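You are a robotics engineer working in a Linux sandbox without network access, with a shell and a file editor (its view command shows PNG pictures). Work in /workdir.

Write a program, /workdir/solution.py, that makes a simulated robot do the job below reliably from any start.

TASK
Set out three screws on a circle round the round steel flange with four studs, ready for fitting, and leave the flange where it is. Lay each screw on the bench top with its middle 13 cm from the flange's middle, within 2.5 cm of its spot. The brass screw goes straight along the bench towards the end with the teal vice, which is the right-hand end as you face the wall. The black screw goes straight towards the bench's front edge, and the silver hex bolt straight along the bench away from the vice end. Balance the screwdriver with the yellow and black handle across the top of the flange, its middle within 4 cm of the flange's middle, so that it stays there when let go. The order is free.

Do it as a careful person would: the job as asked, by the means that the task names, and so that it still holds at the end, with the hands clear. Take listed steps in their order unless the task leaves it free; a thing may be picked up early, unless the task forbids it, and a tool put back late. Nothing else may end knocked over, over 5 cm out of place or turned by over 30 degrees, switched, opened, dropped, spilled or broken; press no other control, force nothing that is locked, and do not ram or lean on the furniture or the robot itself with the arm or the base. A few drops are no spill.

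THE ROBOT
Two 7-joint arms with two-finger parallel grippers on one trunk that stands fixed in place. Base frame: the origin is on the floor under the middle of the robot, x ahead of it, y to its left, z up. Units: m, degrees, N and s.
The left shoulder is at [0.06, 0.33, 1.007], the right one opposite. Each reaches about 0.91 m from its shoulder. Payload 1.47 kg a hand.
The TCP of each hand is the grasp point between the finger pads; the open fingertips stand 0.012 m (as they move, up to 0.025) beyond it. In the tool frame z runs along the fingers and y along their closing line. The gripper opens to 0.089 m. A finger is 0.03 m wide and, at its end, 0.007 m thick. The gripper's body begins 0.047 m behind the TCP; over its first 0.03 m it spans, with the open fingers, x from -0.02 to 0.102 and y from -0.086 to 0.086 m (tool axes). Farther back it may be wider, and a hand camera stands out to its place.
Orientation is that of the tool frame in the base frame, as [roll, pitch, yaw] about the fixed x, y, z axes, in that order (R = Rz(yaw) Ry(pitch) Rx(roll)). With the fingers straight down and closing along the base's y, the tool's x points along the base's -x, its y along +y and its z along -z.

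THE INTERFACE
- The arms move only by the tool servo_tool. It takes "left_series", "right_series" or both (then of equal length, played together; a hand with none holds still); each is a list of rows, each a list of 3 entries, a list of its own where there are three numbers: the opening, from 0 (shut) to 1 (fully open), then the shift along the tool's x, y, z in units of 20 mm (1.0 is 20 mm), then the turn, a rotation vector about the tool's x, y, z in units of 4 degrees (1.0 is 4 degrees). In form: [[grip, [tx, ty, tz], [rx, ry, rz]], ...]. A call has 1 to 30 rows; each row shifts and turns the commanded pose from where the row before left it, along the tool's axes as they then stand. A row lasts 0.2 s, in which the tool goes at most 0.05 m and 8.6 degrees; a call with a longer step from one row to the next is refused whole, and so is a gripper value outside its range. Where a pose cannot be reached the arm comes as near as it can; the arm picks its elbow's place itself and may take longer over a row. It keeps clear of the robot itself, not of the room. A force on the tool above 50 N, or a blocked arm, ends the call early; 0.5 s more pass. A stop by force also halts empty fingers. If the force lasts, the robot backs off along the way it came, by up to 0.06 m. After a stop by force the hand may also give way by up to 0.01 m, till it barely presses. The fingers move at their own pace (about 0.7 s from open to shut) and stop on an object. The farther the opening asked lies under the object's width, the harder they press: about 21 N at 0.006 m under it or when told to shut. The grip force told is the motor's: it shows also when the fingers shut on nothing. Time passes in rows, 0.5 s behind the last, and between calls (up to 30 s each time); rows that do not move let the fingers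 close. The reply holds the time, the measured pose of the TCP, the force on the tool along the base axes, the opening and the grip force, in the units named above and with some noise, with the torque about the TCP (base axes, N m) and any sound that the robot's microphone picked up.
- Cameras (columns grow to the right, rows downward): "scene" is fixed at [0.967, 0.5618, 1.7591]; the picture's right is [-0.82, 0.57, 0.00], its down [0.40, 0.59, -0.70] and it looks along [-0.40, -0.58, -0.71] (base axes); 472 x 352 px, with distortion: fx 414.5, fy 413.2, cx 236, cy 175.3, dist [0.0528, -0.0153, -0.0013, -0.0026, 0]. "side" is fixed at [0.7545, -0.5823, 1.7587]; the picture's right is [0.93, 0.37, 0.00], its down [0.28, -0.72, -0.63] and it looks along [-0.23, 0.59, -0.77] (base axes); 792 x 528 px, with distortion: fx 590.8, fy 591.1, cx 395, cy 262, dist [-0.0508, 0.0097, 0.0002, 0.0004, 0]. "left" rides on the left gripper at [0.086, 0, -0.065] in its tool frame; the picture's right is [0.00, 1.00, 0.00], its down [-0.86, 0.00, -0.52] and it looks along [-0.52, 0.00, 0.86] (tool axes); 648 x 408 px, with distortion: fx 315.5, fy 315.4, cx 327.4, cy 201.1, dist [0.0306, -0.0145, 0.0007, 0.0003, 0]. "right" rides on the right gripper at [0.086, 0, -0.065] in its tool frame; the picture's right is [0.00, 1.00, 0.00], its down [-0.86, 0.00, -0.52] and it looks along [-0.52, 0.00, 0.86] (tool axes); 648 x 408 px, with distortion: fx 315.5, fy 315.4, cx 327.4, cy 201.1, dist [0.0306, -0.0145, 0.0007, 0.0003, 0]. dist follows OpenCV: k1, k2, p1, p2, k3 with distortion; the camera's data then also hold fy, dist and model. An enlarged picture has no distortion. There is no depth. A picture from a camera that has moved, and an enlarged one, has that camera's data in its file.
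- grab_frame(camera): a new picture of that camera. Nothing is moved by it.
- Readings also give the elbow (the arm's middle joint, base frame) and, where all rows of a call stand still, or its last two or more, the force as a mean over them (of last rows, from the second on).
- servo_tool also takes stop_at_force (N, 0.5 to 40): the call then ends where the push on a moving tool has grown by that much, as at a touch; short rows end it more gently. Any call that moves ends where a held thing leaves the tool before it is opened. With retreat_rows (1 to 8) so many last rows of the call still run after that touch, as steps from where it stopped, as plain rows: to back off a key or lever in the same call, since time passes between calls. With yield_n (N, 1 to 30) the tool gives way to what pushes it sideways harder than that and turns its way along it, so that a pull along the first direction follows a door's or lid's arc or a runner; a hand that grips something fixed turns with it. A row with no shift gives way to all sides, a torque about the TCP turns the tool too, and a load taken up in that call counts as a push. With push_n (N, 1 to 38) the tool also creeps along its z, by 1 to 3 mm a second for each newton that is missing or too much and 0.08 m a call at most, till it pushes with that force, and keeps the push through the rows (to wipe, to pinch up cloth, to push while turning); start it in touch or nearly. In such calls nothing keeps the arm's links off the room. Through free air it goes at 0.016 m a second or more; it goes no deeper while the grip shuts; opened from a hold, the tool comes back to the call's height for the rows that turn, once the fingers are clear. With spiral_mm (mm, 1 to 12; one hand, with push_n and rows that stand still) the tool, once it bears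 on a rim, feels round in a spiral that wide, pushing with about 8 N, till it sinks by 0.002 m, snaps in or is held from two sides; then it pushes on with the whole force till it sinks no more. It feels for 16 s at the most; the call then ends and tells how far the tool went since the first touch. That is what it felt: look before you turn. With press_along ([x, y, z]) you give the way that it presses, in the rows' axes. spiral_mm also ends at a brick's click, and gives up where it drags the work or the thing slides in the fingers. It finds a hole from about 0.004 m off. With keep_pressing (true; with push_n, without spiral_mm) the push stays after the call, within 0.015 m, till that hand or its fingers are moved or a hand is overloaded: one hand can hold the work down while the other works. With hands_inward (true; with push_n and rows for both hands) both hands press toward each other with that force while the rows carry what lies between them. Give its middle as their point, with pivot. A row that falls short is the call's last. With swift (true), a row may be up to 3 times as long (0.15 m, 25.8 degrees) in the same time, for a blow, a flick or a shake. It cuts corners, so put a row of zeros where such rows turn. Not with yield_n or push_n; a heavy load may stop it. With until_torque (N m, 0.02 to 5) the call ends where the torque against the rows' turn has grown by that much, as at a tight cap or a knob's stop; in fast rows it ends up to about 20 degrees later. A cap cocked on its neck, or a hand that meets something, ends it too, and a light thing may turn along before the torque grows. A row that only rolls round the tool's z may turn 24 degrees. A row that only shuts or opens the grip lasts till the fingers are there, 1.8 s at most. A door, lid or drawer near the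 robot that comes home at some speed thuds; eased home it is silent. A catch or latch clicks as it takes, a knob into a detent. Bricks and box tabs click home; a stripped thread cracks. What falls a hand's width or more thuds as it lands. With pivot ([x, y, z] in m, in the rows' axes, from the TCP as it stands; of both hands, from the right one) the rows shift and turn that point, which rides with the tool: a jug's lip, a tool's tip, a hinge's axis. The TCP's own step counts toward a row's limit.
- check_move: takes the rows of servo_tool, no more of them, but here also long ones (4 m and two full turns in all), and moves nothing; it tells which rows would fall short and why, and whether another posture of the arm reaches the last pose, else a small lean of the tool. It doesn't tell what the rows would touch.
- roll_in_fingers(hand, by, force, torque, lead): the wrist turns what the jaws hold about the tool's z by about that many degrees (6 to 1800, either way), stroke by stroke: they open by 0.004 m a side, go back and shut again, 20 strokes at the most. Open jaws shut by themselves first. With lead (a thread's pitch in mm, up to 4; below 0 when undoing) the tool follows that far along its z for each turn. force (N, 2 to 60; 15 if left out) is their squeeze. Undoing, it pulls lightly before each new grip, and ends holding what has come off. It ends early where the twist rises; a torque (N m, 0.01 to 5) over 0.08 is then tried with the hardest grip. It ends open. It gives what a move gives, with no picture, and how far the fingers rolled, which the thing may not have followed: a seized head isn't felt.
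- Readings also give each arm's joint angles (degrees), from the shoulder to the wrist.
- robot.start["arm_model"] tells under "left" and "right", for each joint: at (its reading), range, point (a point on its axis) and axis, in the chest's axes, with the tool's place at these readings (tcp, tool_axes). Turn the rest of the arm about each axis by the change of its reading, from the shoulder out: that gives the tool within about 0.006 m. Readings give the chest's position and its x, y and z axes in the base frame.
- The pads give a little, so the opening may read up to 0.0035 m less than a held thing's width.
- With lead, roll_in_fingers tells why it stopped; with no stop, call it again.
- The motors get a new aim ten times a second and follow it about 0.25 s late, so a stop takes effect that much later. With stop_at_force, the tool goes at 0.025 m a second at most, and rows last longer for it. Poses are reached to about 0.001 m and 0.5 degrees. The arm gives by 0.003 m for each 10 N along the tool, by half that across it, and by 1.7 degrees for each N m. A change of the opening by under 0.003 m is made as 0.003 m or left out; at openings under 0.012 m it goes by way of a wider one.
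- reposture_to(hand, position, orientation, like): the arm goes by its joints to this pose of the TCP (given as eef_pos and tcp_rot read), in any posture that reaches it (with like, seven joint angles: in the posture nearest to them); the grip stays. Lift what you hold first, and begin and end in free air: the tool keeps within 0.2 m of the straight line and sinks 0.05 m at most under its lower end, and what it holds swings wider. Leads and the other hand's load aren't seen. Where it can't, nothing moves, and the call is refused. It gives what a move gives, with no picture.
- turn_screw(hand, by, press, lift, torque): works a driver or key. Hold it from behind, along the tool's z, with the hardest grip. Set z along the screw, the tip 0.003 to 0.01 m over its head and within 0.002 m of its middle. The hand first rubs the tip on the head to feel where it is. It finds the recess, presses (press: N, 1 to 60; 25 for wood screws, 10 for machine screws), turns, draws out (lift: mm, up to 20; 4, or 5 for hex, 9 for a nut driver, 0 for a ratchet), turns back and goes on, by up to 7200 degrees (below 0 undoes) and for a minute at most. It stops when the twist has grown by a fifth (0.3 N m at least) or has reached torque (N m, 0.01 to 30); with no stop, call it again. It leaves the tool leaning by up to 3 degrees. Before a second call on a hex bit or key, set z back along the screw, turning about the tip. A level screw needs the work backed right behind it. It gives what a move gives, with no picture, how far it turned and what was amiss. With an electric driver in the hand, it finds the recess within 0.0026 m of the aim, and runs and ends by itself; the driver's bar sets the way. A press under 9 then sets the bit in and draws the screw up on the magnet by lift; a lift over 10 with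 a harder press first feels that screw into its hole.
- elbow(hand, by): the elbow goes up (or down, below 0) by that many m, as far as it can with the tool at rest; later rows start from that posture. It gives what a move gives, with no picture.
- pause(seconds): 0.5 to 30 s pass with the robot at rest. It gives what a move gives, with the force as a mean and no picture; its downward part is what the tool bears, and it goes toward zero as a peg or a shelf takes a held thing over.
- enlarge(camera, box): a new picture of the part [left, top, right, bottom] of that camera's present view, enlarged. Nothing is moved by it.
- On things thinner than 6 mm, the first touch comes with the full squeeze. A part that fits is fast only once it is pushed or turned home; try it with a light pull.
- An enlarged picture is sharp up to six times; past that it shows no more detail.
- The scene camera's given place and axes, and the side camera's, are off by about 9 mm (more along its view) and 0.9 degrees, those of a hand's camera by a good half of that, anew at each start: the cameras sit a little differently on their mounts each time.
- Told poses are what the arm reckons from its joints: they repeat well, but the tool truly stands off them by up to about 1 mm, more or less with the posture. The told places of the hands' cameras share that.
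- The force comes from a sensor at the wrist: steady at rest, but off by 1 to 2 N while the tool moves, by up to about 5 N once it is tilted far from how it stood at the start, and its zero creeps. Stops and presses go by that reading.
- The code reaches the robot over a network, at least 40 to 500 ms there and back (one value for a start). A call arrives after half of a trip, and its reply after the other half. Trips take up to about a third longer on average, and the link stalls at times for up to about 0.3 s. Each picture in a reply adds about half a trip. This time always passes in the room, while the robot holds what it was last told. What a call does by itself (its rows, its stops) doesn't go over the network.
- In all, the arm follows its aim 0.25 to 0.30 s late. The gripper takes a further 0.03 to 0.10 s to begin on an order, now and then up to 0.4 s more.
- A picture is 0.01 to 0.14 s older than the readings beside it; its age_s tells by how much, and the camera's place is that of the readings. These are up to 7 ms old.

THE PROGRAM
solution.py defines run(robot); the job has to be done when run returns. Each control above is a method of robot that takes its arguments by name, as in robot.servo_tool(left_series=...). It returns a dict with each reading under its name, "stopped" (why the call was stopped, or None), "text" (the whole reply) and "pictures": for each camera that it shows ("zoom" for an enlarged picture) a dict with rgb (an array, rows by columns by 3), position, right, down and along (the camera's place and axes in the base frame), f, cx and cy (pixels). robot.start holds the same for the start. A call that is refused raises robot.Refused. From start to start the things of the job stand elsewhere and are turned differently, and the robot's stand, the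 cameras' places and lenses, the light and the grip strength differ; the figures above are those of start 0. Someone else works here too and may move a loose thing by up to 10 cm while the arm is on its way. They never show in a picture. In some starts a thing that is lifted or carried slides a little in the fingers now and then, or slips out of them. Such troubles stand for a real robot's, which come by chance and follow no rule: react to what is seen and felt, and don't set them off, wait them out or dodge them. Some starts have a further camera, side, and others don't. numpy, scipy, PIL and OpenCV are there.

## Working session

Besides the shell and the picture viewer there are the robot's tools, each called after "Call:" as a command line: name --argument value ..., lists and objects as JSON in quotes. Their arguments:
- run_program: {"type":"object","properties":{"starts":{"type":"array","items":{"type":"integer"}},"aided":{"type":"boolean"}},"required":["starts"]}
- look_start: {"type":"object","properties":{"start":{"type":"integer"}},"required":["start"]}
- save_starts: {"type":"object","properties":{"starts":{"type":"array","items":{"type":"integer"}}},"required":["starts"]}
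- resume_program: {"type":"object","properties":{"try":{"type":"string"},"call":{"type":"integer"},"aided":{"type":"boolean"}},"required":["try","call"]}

Start 0 reads:
t: 0.0
left_eef_pos: [0.3466, 0.1806, 1.2223]
left_tcp_rot: [179.9, -0.1, 179.8]
left_force: [0.0, 0.0, 0.0]
left_ft_torque: [0.0, 0.0, 0.0]
left_opening: 0.0888
left_grip_force: 0.1
left_joint angles: [66.3, -25.1, -25.0, 95.0, -10.9, 107.9, -140.1]
left_elbow: [0.048, 0.4129, 1.2919]
right_eef_pos: [0.3683, -0.1306, 1.1688]
right_tcp_rot: [179.9, 0.1, -180.0]
right_force: [0.0, 0.0, 0.0]
right_ft_torque: [0.0, 0.0, 0.0]
right_opening: 0.0888
right_grip_force: 0.1
right_joint angles: [62.2, -20.0, -22.1, 101.9, -7.4, 96.6, -139.6]
right_elbow: [0.0521, -0.387, 1.299]
chest position: [0.0, 0.0002, 1.007]
chest axes: [[1.0, -0.0004, 0.0], [0.0004, 1.0, 0.0], [0.0, 0.0, 1.0]]
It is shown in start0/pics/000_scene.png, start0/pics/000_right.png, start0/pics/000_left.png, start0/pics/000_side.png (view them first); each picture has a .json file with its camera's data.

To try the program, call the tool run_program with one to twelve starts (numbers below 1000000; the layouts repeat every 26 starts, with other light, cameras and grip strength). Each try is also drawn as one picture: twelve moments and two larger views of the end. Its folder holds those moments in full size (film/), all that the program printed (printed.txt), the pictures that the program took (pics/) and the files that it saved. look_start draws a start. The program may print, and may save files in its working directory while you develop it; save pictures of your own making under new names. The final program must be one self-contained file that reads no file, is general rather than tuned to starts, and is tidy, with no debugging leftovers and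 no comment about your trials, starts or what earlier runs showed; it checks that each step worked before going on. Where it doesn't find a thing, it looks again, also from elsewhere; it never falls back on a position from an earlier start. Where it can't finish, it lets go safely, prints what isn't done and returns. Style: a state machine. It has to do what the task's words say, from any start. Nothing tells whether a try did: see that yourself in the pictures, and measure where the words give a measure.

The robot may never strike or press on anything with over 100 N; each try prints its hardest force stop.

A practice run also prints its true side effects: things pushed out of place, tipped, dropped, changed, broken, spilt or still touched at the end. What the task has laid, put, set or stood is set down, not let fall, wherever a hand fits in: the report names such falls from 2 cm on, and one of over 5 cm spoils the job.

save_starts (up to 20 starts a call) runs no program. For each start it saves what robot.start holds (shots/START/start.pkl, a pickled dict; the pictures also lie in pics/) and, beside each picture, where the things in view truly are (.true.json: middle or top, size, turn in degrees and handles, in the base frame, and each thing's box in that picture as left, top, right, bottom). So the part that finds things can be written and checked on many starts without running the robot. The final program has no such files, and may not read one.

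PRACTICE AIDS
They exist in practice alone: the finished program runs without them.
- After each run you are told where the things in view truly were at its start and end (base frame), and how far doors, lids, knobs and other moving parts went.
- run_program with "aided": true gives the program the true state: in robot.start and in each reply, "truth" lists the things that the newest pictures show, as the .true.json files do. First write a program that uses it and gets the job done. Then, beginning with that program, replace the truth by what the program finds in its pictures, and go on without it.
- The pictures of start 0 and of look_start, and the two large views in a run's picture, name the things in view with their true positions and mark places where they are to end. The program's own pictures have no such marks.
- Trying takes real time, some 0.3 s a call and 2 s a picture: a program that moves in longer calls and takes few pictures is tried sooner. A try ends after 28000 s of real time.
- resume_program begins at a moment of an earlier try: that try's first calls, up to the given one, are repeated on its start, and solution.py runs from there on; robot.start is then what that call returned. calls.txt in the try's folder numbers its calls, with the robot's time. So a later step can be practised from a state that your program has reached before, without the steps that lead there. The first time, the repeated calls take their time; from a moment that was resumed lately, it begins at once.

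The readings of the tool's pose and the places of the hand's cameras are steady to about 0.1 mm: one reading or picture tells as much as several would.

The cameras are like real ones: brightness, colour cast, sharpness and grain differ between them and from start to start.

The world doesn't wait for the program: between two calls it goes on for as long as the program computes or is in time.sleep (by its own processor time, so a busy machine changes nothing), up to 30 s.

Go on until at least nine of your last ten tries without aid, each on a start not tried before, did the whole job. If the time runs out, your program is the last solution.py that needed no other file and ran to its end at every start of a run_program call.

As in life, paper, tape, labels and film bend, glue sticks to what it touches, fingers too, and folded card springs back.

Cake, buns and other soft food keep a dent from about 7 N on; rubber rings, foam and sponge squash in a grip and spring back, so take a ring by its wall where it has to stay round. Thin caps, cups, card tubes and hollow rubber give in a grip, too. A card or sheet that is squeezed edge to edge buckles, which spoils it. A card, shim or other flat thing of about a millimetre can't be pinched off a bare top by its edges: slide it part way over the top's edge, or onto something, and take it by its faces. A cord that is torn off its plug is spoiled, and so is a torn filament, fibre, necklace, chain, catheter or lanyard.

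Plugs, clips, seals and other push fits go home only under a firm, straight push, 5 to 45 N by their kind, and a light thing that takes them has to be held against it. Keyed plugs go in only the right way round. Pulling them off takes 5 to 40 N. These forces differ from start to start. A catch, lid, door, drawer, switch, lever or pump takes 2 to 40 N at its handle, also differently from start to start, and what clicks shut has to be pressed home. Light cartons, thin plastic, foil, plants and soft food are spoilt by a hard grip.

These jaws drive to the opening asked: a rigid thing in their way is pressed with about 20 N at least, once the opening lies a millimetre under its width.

```bash
cd /workdir; ls -laR . | head -60; cat start0/pics/*.json | head -200; nproc; free -g; python3 -c "import cv2, scipy, numpy; print(cv2.__version__, scipy.__version__, numpy.__version__)"; pip list 2>/dev/null | head -80
```

```text
.:
total 16
drwxr-xr-x  4 agent agent 4096 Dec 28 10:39 .
drwxr-xr-x 22 root  root  4096 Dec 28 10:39 ..
drwxr-xr-x  2 agent agent 4096 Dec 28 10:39 pics
drwxr-xr-x  3 agent agent 4096 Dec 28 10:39 start0

./pics:
total 8
drwxr-xr-x 2 agent agent 4096 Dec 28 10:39 .
drwxr-xr-x 4 agent agent 4096 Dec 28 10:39 ..

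./start0:
total 12
drwxr-xr-x 3 agent agent 4096 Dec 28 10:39 .
drwxr-xr-x 4 agent agent 4096 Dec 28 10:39 ..
drwxr-xr-x 2 agent agent 4096 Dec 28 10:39 pics

./start0/pics:
total 1496
drwxr-xr-x 2 agent agent   4096 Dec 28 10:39 .
drwxr-xr-x 3 agent agent   4096 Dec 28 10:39 ..
-rw-r--r-- 1 agent agent    273 Jan  1  1970 000_left.json
-rw-r--r-- 1 agent agent 335973 Jan  1  1970 000_left.png
-rw-r--r-- 1 agent agent    272 Jan  1  1970 000_right.json
-rw-r--r-- 1 agent agent 392406 Jan  1  1970 000_right.png
-rw-r--r-- 1 agent agent    277 Jan  1  1970 000_scene.json
-rw-r--r-- 1 agent agent 235393 Jan  1  1970 000_scene.png
-rw-r--r-- 1 agent agent    275 Jan  1  1970 000_side.json
-rw-r--r-- 1 agent agent 533826 Jan  1  1970 000_side.png
{"position": [0.2603, 0.1816, 1.2868], "right": [0.005, 1.0, 0.0021], "down": [0.8565, -0.0054, 0.5161], "along": [0.5161, -0.0007, -0.8565], "f": 315.5, "cx": 327.4, "cy": 201.1, "fy": 315.4, "dist": [0.0306, -0.0145, 0.0007, 0.0003, 0], "model": "radial", "age_s": 0.033}{"position": [0.282, -0.132, 1.2334], "right": [0.0009, 1.0, 0.0009], "down": [0.8554, -0.0012, 0.5179], "along": [0.5179, 0.0004, -0.8554], "f": 315.5, "cx": 327.4, "cy": 201.1, "fy": 315.4, "dist": [0.0306, -0.0145, 0.0007, 0.0003, 0], "model": "radial", "age_s": 0.034}{"position": [0.967, 0.5618, 1.7591], "right": [-0.8249, 0.5652, 0.0], "down": [0.4035, 0.5889, -0.7003], "along": [-0.3958, -0.5777, -0.7138], "f": 414.5, "cx": 236.0, "cy": 175.3, "fy": 413.2, "dist": [0.0528, -0.0153, -0.0013, -0.0026, 0], "model": "radial", "age_s": 0.082}{"position": [0.7545, -0.5823, 1.7587], "right": [0.9309, 0.3654, 0.0], "down": [0.2824, -0.7195, -0.6345], "along": [-0.2318, 0.5906, -0.773], "f": 590.8, "cx": 395.0, "cy": 262.0, "fy": 591.1, "dist": [-0.0508, 0.0097, 0.0002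, 0.0004, 0], "model": "radial", "age_s": 0.051}2
               total        used        free      shared  buff/cache   available
Mem:               3           0           3           0           0           3
Swap:              0           0           0
4.12.0 1.16.1 2.3.5
```

View /workdir/start0/pics/000_scene.png

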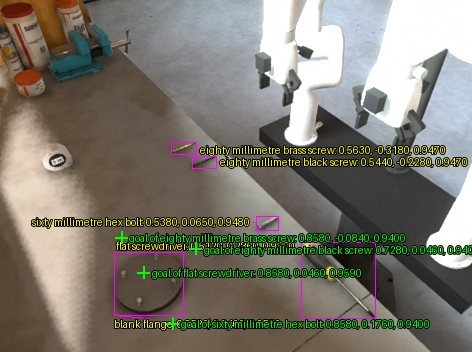

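View /workdir/start0/pics/000_right.png

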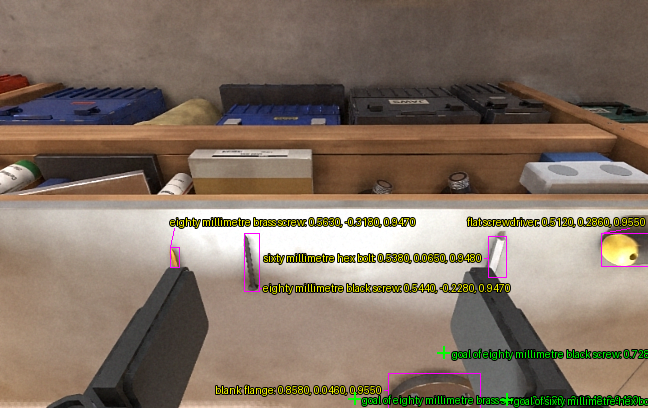

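View /workdir/start0/pics/000_left.png

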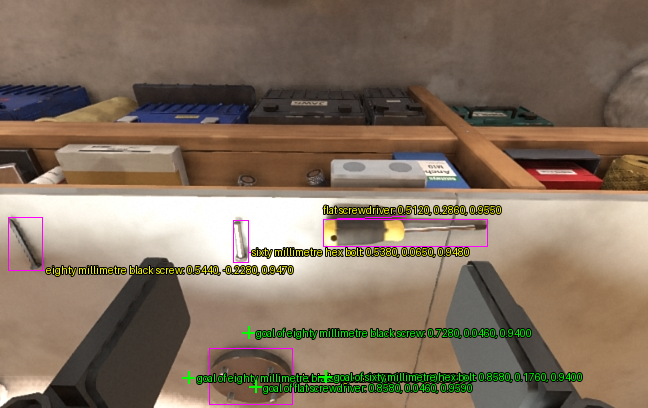

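View /workdir/start0/pics/000_side.png

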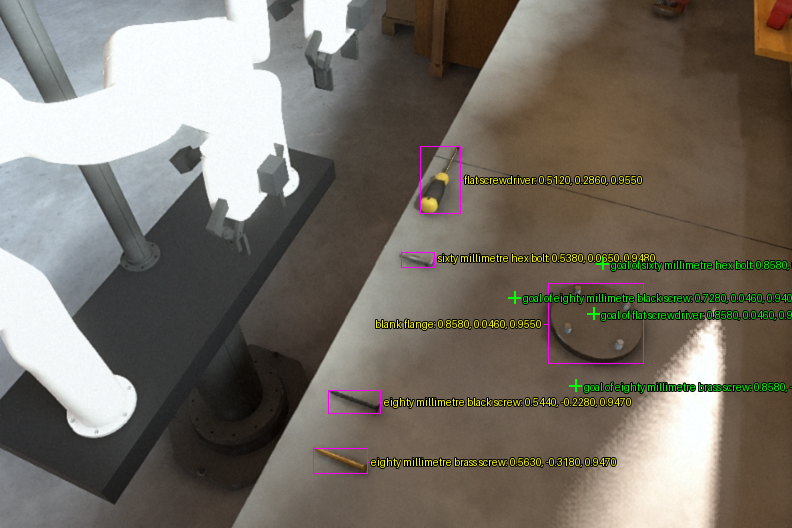

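Call:
save_starts --starts '[0,1,2,3,4,5,6,7,8,9,10,11,12,13,14,15,16,17,18,19]'

```text
shots/0: start.pkl, pics/000_scene.true.json, pics/000_right.true.json, pics/000_left.true.json, pics/000_side.true.json
shots/1: start.pkl, pics/000_scene.true.json, pics/000_right.true.json, pics/000_left.true.json, pics/000_side.true.json
shots/2: start.pkl, pics/000_scene.true.json, pics/000_right.true.json, pics/000_left.true.json, pics/000_side.true.json
shots/3: start.pkl, pics/000_scene.true.json, pics/000_right.true.json, pics/000_left.true.json, pics/000_side.true.json
shots/4: start.pkl, pics/000_scene.true.json, pics/000_right.true.json, pics/000_left.true.json, pics/000_side.true.json
shots/5: start.pkl, pics/000_scene.true.json, pics/000_right.true.json, pics/000_left.true.json, pics/000_side.true.json
shots/6: start.pkl, pics/000_scene.true.json, pics/000_right.true.json, pics/000_left.true.json, pics/000_side.true.json
shots/7: start.pkl, pics/000_scene.true.json, pics/000_right.true.json, pics/000_left.true.json, pics/000_side.true.json
shots/8: start.pkl, pics/000_scene.true.json, pics/000_right.true.json, pics/000_left.true.json, pics/000_side.true.json
shots/9: start.pkl, pics/000_scene.true.json, pics/000_right.true.json, pics/000_left.true.json, pics/000_side.true.json
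shots/10: start.pkl, pics/000_scene.true.json, pics/000_right.true.json, pics/000_left.true.json, pics/000_side.true.json
shots/11: start.pkl, pics/000_scene.true.json, pics/000_right.true.json, pics/000_left.true.json, pics/000_side.true.json
shots/12: start.pkl, pics/000_scene.true.json, pics/000_right.true.json, pics/000_left.true.json, pics/000_side.true.json
shots/13: start.pkl, pics/000_scene.true.json, pics/000_right.true.json, pics/000_left.true.json, pics/000_side.true.json
shots/14: start.pkl, pics/000_scene.true.json, pics/000_right.true.json, pics/000_left.true.json, pics/000_side.true.json
shots/15: start.pkl, pics/000_scene.true.json, pics/000_right.true.json, pics/000_left.true.json, pics/000_side.true.json
shots/16: start.pkl, pics/000_scene.true.json, pics/000_right.true.json, pics/000_left.true.json, pics/000_side.true.json
shots/17: start.pkl, pics/000_scene.true.json, pics/000_right.true.json, pics/000_left.true.json, pics/000_side.true.json
shots/18: start.pkl, pics/000_scene.true.json, pics/000_right.true.json, pics/000_left.true.json, pics/000_side.true.json
shots/19: start.pkl, pics/000_scene.true.json, pics/000_right.true.json, pics/000_left.true.json, pics/000_side.true.json
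```

```bash
cd /workdir; ls -R shots/0 shots/1; cat shots/0/pics/000_scene.true.json; echo; python3 -c "
import pickle
d=pickle.load(open('shots/0/start.pkl','rb'))
for k,v in d.items():
    if k=='pictures':
        for c,p in v.items(): print(c,{kk:(vv if kk!='rgb' else vv.shape) for kk,vv in p.items()})
    else: print(k,':',v)
"
```

```text
shots/0:
pics
start.pkl

shots/0/pics:
000_left.json
000_left.png
000_left.true.json
000_right.json
000_right.png
000_right.true.json
000_scene.json
000_scene.png
000_scene.true.json
000_side.json
000_side.png
000_side.true.json

shots/1:
pics
start.pkl

shots/1/pics:
000_left.json
000_left.png
000_left.true.json
000_right.json
000_right.png
000_right.true.json
000_scene.json
000_scene.png
000_scene.true.json
000_side.json
000_side.png
000_side.true.json
{"time_s": 0.0, "things": [{"name": "eighty millimetre brass screw", "centre": [0.563, -0.318, 0.947], "size": [0.084, 0.012, 0.015], "yaw": 180.0, "tilt": 0, "foot_top_z": [0.94, 0.954], "box": [171, 142, 196, 154]}, {"name": "window workbench", "top": [0.8, 0.2, 0.94], "size": [0.6, 1.7], "yaw": 180.0}, {"name": "eighty millimetre black screw", "centre": [0.544, -0.228, 0.947], "size": [0.084, 0.012, 0.015], "yaw": 180.0, "tilt": 0, "foot_top_z": [0.94, 0.954], "box": [192, 156, 216, 168]}, {"name": "sixty millimetre hex bolt", "centre": [0.538, 0.065, 0.948], "size": [0.06, 0.015, 0.017], "yaw": 180.0, "tilt": 2, "foot_top_z": [0.938, 0.958], "box": [256, 216, 278, 230]}, {"name": "flat screwdriver", "centre": [0.512, 0.286, 0.955], "size": [0.214, 0.034, 0.031], "yaw": 91.0, "tilt": 0, "foot_top_z": [0.94, 0.971], "handles": [[0.514, 0.226, 0.955]], "box": [301, 242, 375, 318]}, {"name": "blank flange", "centre": [0.858, 0.046, 0.955], "size": [0.149, 0.149, 0.03], "yaw": 180.0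, "tilt": 0, "foot_top_z": [0.94, 0.97], "box": [114, 252, 183, 315]}]}
stopped : None
text : t: 0.0
left_eef_pos: [0.3466, 0.1806, 1.2223]
left_tcp_rot: [179.9, -0.1, 179.8]
left_force: [0.0, 0.0, 0.0]
left_ft_torque: [0.0, 0.0, 0.0]
left_opening: 0.0888
left_grip_force: 0.1
left_joint angles: [66.3, -25.1, -25.0, 95.0, -10.9, 107.9, -140.1]
left_elbow: [0.048, 0.4129, 1.2919]
right_eef_pos: [0.3683, -0.1306, 1.1688]
right_tcp_rot: [179.9, 0.1, -180.0]
right_force: [0.0, 0.0, 0.0]
right_ft_torque: [0.0, 0.0, 0.0]
right_opening: 0.0888
right_grip_force: 0.1
right_joint angles: [62.2, -20.0, -22.1, 101.9, -7.4, 96.6, -139.6]
right_elbow: [0.0521, -0.387, 1.299]
chest position: [0.0, 0.0002, 1.007]
chest axes: [[1.0, -0.0004, 0.0], [0.0004, 1.0, 0.0], [0.0, 0.0, 1.0]]
t : 0.0
left_eef_pos : [0.3466, 0.1806, 1.2223]
left_tcp_rot : [179.9, -0.1, 179.8]
left_force : [0.0, 0.0, 0.0]
left_ft_torque : [0.0, 0.0, 0.0]
left_opening : 0.0888
left_grip_force : 0.1
left_joint angles : [66.3, -25.1, -25.0, 95.0, -10.9, 107.9, -140.1]
left_elbow : [0.048, 0.4129, 1.2919]
right_eef_pos : [0.3683, -0.1306, 1.1688]
right_tcp_rot : [179.9, 0.1, -180.0]
right_force : [0.0, 0.0, 0.0]
right_ft_torque : [0.0, 0.0, 0.0]
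right_opening : 0.0888
right_grip_force : 0.1
right_joint angles : [62.2, -20.0, -22.1, 101.9, -7.4, 96.6, -139.6]
right_elbow : [0.0521, -0.387, 1.299]
chest position : [0.0, 0.0002, 1.007]
chest axes : [[1.0, -0.0004, 0.0], [0.0004, 1.0, 0.0], [0.0, 0.0, 1.0]]
scene {'position': array([0.967 , 0.5618, 1.7591]), 'right': array([-0.8249,  0.5652,  0.    ]), 'down': array([ 0.4035,  0.5889, -0.7003]), 'along': array([-0.3958, -0.5777, -0.7138]), 'f': 414.5, 'cx': 236.0, 'cy': 175.3, 'fy': 413.2, 'dist': array([ 0.0528, -0.0153, -0.0013, -0.0026,  0.    ]), 'model': 'radial', 'age_s': 0.082, 'rgb': (352, 472, 3)}
right {'position': array([ 0.282 , -0.132 ,  1.2334]), 'right': array([9.e-04, 1.e+00, 9.e-04]), 'down': array([ 0.8554, -0.0012,  0.5179]), 'along': array([ 5.179e-01,  4.000e-04, -8.554e-01]), 'f': 315.5, 'cx': 327.4, 'cy': 201.1, 'fy': 315.4, 'dist': array([ 0.0306, -0.0145,  0.0007,  0.0003,  0.    ]), 'model': 'radial', 'age_s': 0.034, 'rgb': (408, 648, 3)}
left {'position': array([0.2603, 0.1816, 1.2868]), 'right': array([0.005 , 1.    , 0.0021]), 'down': array([ 0.8565, -0.0054,  0.5161]), 'along': array([ 5.161e-01, -7.000e-04, -8.565e-01]), 'f': 315.5, 'cx': 327.4, 'cy': 201.1, 'fy': 315.4, 'dist': array([ 0.0306, -0.0145,  0.0007,  0.0003,  0.    ]), 'model': 'radial', 'age_s': 0.033, 'rgb': (408, 648, 3)}
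side {'position': array([ 0.7545, -0.5823,  1.7587]), 'right': array([0.9309, 0.3654, 0.    ]), 'down': array([ 0.2824, -0.7195, -0.6345]), 'along': array([-0.2318,  0.5906, -0.773 ]), 'f': 590.8, 'cx': 395.0, 'cy': 262.0, 'fy': 591.1, 'dist': array([-0.0508,  0.0097,  0.0002,  0.0004,  0.    ]), 'model': 'radial', 'age_s': 0.051, 'rgb': (528, 792, 3)}
arm_model : {'left': {'at': [66.34, -25.12, -24.99, 95.01, -10.89, 107.87, -140.07], 'range': [[-175.0, 175.0], [-116.0, 118.0], [-175.0, 175.0], [-3.0, 181.0], [-175.0, 175.0], [-95.0, 178.0], [-175.0, 175.0]], 'point': [[0.06, 0.33, 0.0], [0.06, 0.33, 0.0], [0.0101, 0.4439, 0.2653], [0.0477, 0.4134, 0.2855], [0.2889, 0.2292, 0.4622], [0.2889, 0.2292, 0.4622], [0.3468, 0.1804, 0.365]], 'axis': [[0.0, 0.0, -1.0], [0.916, 0.4013, 0.0], [0.1704, -0.3888, -0.9054], [0.6767, 0.714, -0.1793], [-0.7284, 0.6139, -0.3043], [0.6443, 0.7648, 0.0006], [0.0017, -0.0022, 1.0]], 'slides': [False, False, False, False, False, False, False], 'tcp': [0.3466, 0.1808, 0.2152], 'tool_axes': [[-1.0, 0.0033, 0.0017], [0.0033, 1.0, 0.0022], [-0.0017, 0.0022, -1.0]]}, 'right': {'at': [62.19, -19.99, -22.05, 101.86, -7.43, 96.63, -139.57], 'range': [[-175.0, 175.0], [-116.0, 118.0], [-175.0, 175.0], [-3.0, 181.0], [-175.0, 175.0], [-95.0, 178.0], [-175.0, 175.0]], 'point': [[0.06, -0.33, 0.0], [0.06, -0.33, 0.0], [0.0133, -0.4186, 0.2754], [0.052, -0.3873, 0.292], [0.3105, -0.18, 0.4084], [0.3105, -0.18, 0.4084], [0.3684, -0.1306, 0.3115]], 'axis': [[0.0, 0.0, 1.0], [-0.8845, 0.4666, 0.0], [-0.1595, -0.3023, 0.9398], [-0.6551, 0.7445, 0.1283], [0.7555, 0.6446, 0.1169], [-0.6491, 0.7607, 0.0], [0.0011, 0.0009, -1.0]], 'slides': [False, False, False, False, False, False, False], 'tcp': [0.3686, -0.1304, 0.1617], 'tool_axes': [[-1.0, -0.0007, -0.0011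], [-0.0007, 1.0, 0.0009], [0.0011, 0.0009, -1.0]]}}
```

```bash
cd /workdir; cat > summ.py <<'E'
import pickle, json, glob, sys, numpy as np
for s in map(int, sys.argv[1:]):
    d=pickle.load(open(f'shots/{s}/start.pkl','rb'))
    th={}
    for f in glob.glob(f'shots/{s}/pics/*.true.json'):
        cam=f.split('_')[-1].split('.')[0]
        for t in json.load(open(f))['things']:
            th.setdefault(t['name'],(t,[]))[1].append(cam)
    print('---',s, list(d['pictures']), 'L',d['left_eef_pos'],d['left_tcp_rot'],'R',d['right_eef_pos'],d['right_tcp_rot'], d['chest position'])
    for c in ('scene','side'):
        if c in d['pictures']:
            p=d['pictures'][c]; print('   cam',c,p['position'],p['along'],p['f'],p['rgb'].shape)
    for n,(t,c) in sorted(th.items()):
        print('  ',n,t.get('centre',t.get('top')),t['size'],t['yaw'],t.get('tilt'),t.get('handles',''),c)
E
python3 summ.py $(seq 0 19)
```

```text
--- 0 ['scene', 'right', 'left', 'side'] L [0.3466, 0.1806, 1.2223] [179.9, -0.1, 179.8] R [0.3683, -0.1306, 1.1688] [179.9, 0.1, -180.0] [0.0, 0.0002, 1.007]
   cam scene [0.967  0.5618 1.7591] [-0.3958 -0.5777 -0.7138] 414.5 (352, 472, 3)
   cam side [ 0.7545 -0.5823  1.7587] [-0.2318  0.5906 -0.773 ] 590.8 (528, 792, 3)
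   blank flange [0.858, 0.046, 0.955] [0.149, 0.149, 0.03] 180.0 0  ['side', 'scene', 'right', 'left']
   eighty millimetre black screw [0.544, -0.228, 0.947] [0.084, 0.012, 0.015] 180.0 0  ['side', 'scene', 'right', 'left']
   eighty millimetre brass screw [0.563, -0.318, 0.947] [0.084, 0.012, 0.015] 180.0 0  ['side', 'scene', 'right', 'left']
   flat screwdriver [0.512, 0.286, 0.955] [0.214, 0.034, 0.031] 91.0 0 [[0.514, 0.226, 0.955]] ['side', 'scene', 'right', 'left']
   sixty millimetre hex bolt [0.538, 0.065, 0.948] [0.06, 0.015, 0.017] 180.0 2  ['side', 'scene', 'right', 'left']
   window workbench [0.8, 0.2, 0.94] [0.6, 1.7] 180.0 None  ['side', 'scene', 'right', 'left']
--- 1 ['scene', 'right', 'left', 'side'] L [0.3679, 0.1336, 1.1766] [180.0, 0.0, 179.9] R [0.3496, -0.1757, 1.189] [-179.9, -0.1, 179.9] [-0.0001, 0.0001, 1.0068]
   cam scene [1.1395 0.2833 1.8704] [-0.5593 -0.2063 -0.8029] 409.2 (352, 472, 3)
   cam side [0.6559 0.9317 1.556 ] [-0.0479 -0.8233 -0.5656] 530.8 (528, 792, 3)
   blank flange [0.813, -0.015, 0.955] [0.149, 0.149, 0.03] 180.0 0  ['side', 'scene', 'right', 'left']
   eighty millimetre black screw [0.611, -0.214, 0.947] [0.084, 0.012, 0.015] 180.0 0  ['side', 'scene', 'right', 'left']
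   eighty millimetre brass screw [0.583, -0.319, 0.947] [0.084, 0.012, 0.015] 180.0 0  ['side', 'scene', 'right', 'left']
   flat screwdriver [0.634, 0.479, 0.955] [0.214, 0.034, 0.031] 14.0 0 [[0.576, 0.464, 0.955]] ['side', 'scene', 'right', 'left']
   sixty millimetre hex bolt [0.583, 0.24, 0.948] [0.06, 0.015, 0.017] 180.0 2  ['side', 'scene', 'right', 'left']
   window workbench [0.8, 0.25, 0.94] [0.6, 1.7] 180.0 None  ['side', 'scene', 'right', 'left']
--- 2 ['scene', 'right', 'left', 'side'] L [0.3659, 0.1393, 1.1649] [180.0, 0.0, -180.0] R [0.3266, -0.6289, 1.1596] [-180.0, 0.0, 179.9] [0.0001, 0.0, 1.0069]
   cam scene [1.0536 0.6114 1.8665] [-0.4034 -0.4712 -0.7844] 290.7 (352, 472, 3)
   cam side [ 0.9795 -0.7591  1.7926] [-0.4776  0.5446 -0.6894] 603.4 (528, 792, 3)
   blank flange [0.725, -0.162, 0.955] [0.149, 0.149, 0.03] 180.0 0  ['side', 'scene', 'right', 'left']
   eighty millimetre black screw [0.567, -0.24, 0.947] [0.084, 0.012, 0.015] 180.0 0  ['side', 'scene', 'right', 'left']
   eighty millimetre brass screw [0.597, -0.343, 0.947] [0.084, 0.012, 0.015] 180.0 0  ['side', 'scene', 'right', 'left']
   flat screwdriver [0.654, 0.511, 0.955] [0.214, 0.034, 0.031] 124.0 0 [[0.688, 0.461, 0.955]] ['side', 'scene', 'right', 'left']
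   sixty millimetre hex bolt [0.578, 0.257, 0.948] [0.06, 0.015, 0.017] 180.0 2  ['side', 'scene', 'right', 'left']Traceback (most recent call last):
  File "/workdir/summ.py", line 14, in <module>
    print('  ',n,t.get('centre',t.get('top')),t['size'],t['yaw'],t.get('tilt'),t.get('handles',''),c)
                                              ~^^^^^^^^
KeyError: 'size'
```

Call:
save_starts --starts '[20,21,22,23,24,25,26,27,28,29,30,31,32,33,34,35,36,37,38,39]'

```text
shots/20: start.pkl, pics/000_scene.true.json, pics/000_right.true.json, pics/000_left.true.json, pics/000_side.true.json
shots/21: start.pkl, pics/000_scene.true.json, pics/000_right.true.json, pics/000_left.true.json, pics/000_side.true.json
shots/22: start.pkl, pics/000_scene.true.json, pics/000_right.true.json, pics/000_left.true.json, pics/000_side.true.json
shots/23: start.pkl, pics/000_scene.true.json, pics/000_right.true.json, pics/000_left.true.json, pics/000_side.true.json
shots/24: start.pkl, pics/000_scene.true.json, pics/000_right.true.json, pics/000_left.true.json, pics/000_side.true.json
shots/25: start.pkl, pics/000_scene.true.json, pics/000_right.true.json, pics/000_left.true.json, pics/000_side.true.json
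shots/26: start.pkl, pics/000_scene.true.json, pics/000_right.true.json, pics/000_left.true.json, pics/000_side.true.json
shots/27: start.pkl, pics/000_scene.true.json, pics/000_right.true.json, pics/000_left.true.json, pics/000_side.true.json
shots/28: start.pkl, pics/000_scene.true.json, pics/000_right.true.json, pics/000_left.true.json, pics/000_side.true.json
shots/29: start.pkl, pics/000_scene.true.json, pics/000_right.true.json, pics/000_left.true.json, pics/000_side.true.json
shots/30: start.pkl, pics/000_scene.true.json, pics/000_right.true.json, pics/000_left.true.json, pics/000_side.true.json
shots/31: start.pkl, pics/000_scene.true.json, pics/000_right.true.json, pics/000_left.true.json, pics/000_side.true.json
shots/32: start.pkl, pics/000_scene.true.json, pics/000_right.true.json, pics/000_left.true.json, pics/000_side.true.json
shots/33: start.pkl, pics/000_scene.true.json, pics/000_right.true.json, pics/000_left.true.json, pics/000_side.true.json
shots/34: start.pkl, pics/000_scene.true.json, pics/000_right.true.json, pics/000_left.true.json, pics/000_side.true.json
shots/35: start.pkl, pics/000_scene.true.json, pics/000_right.true.json, pics/000_left.true.json, pics/000_side.true.json
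shots/36: start.pkl, pics/000_scene.true.json, pics/000_right.true.json, pics/000_left.true.json, pics/000_side.true.json
shots/37: start.pkl, pics/000_scene.true.json, pics/000_right.true.json, pics/000_left.true.json, pics/000_side.true.json
shots/38: start.pkl, pics/000_scene.true.json, pics/000_right.true.json, pics/000_left.true.json, pics/000_side.true.json
shots/39: start.pkl, pics/000_scene.true.json, pics/000_right.true.json, pics/000_left.true.json, pics/000_side.true.json
```

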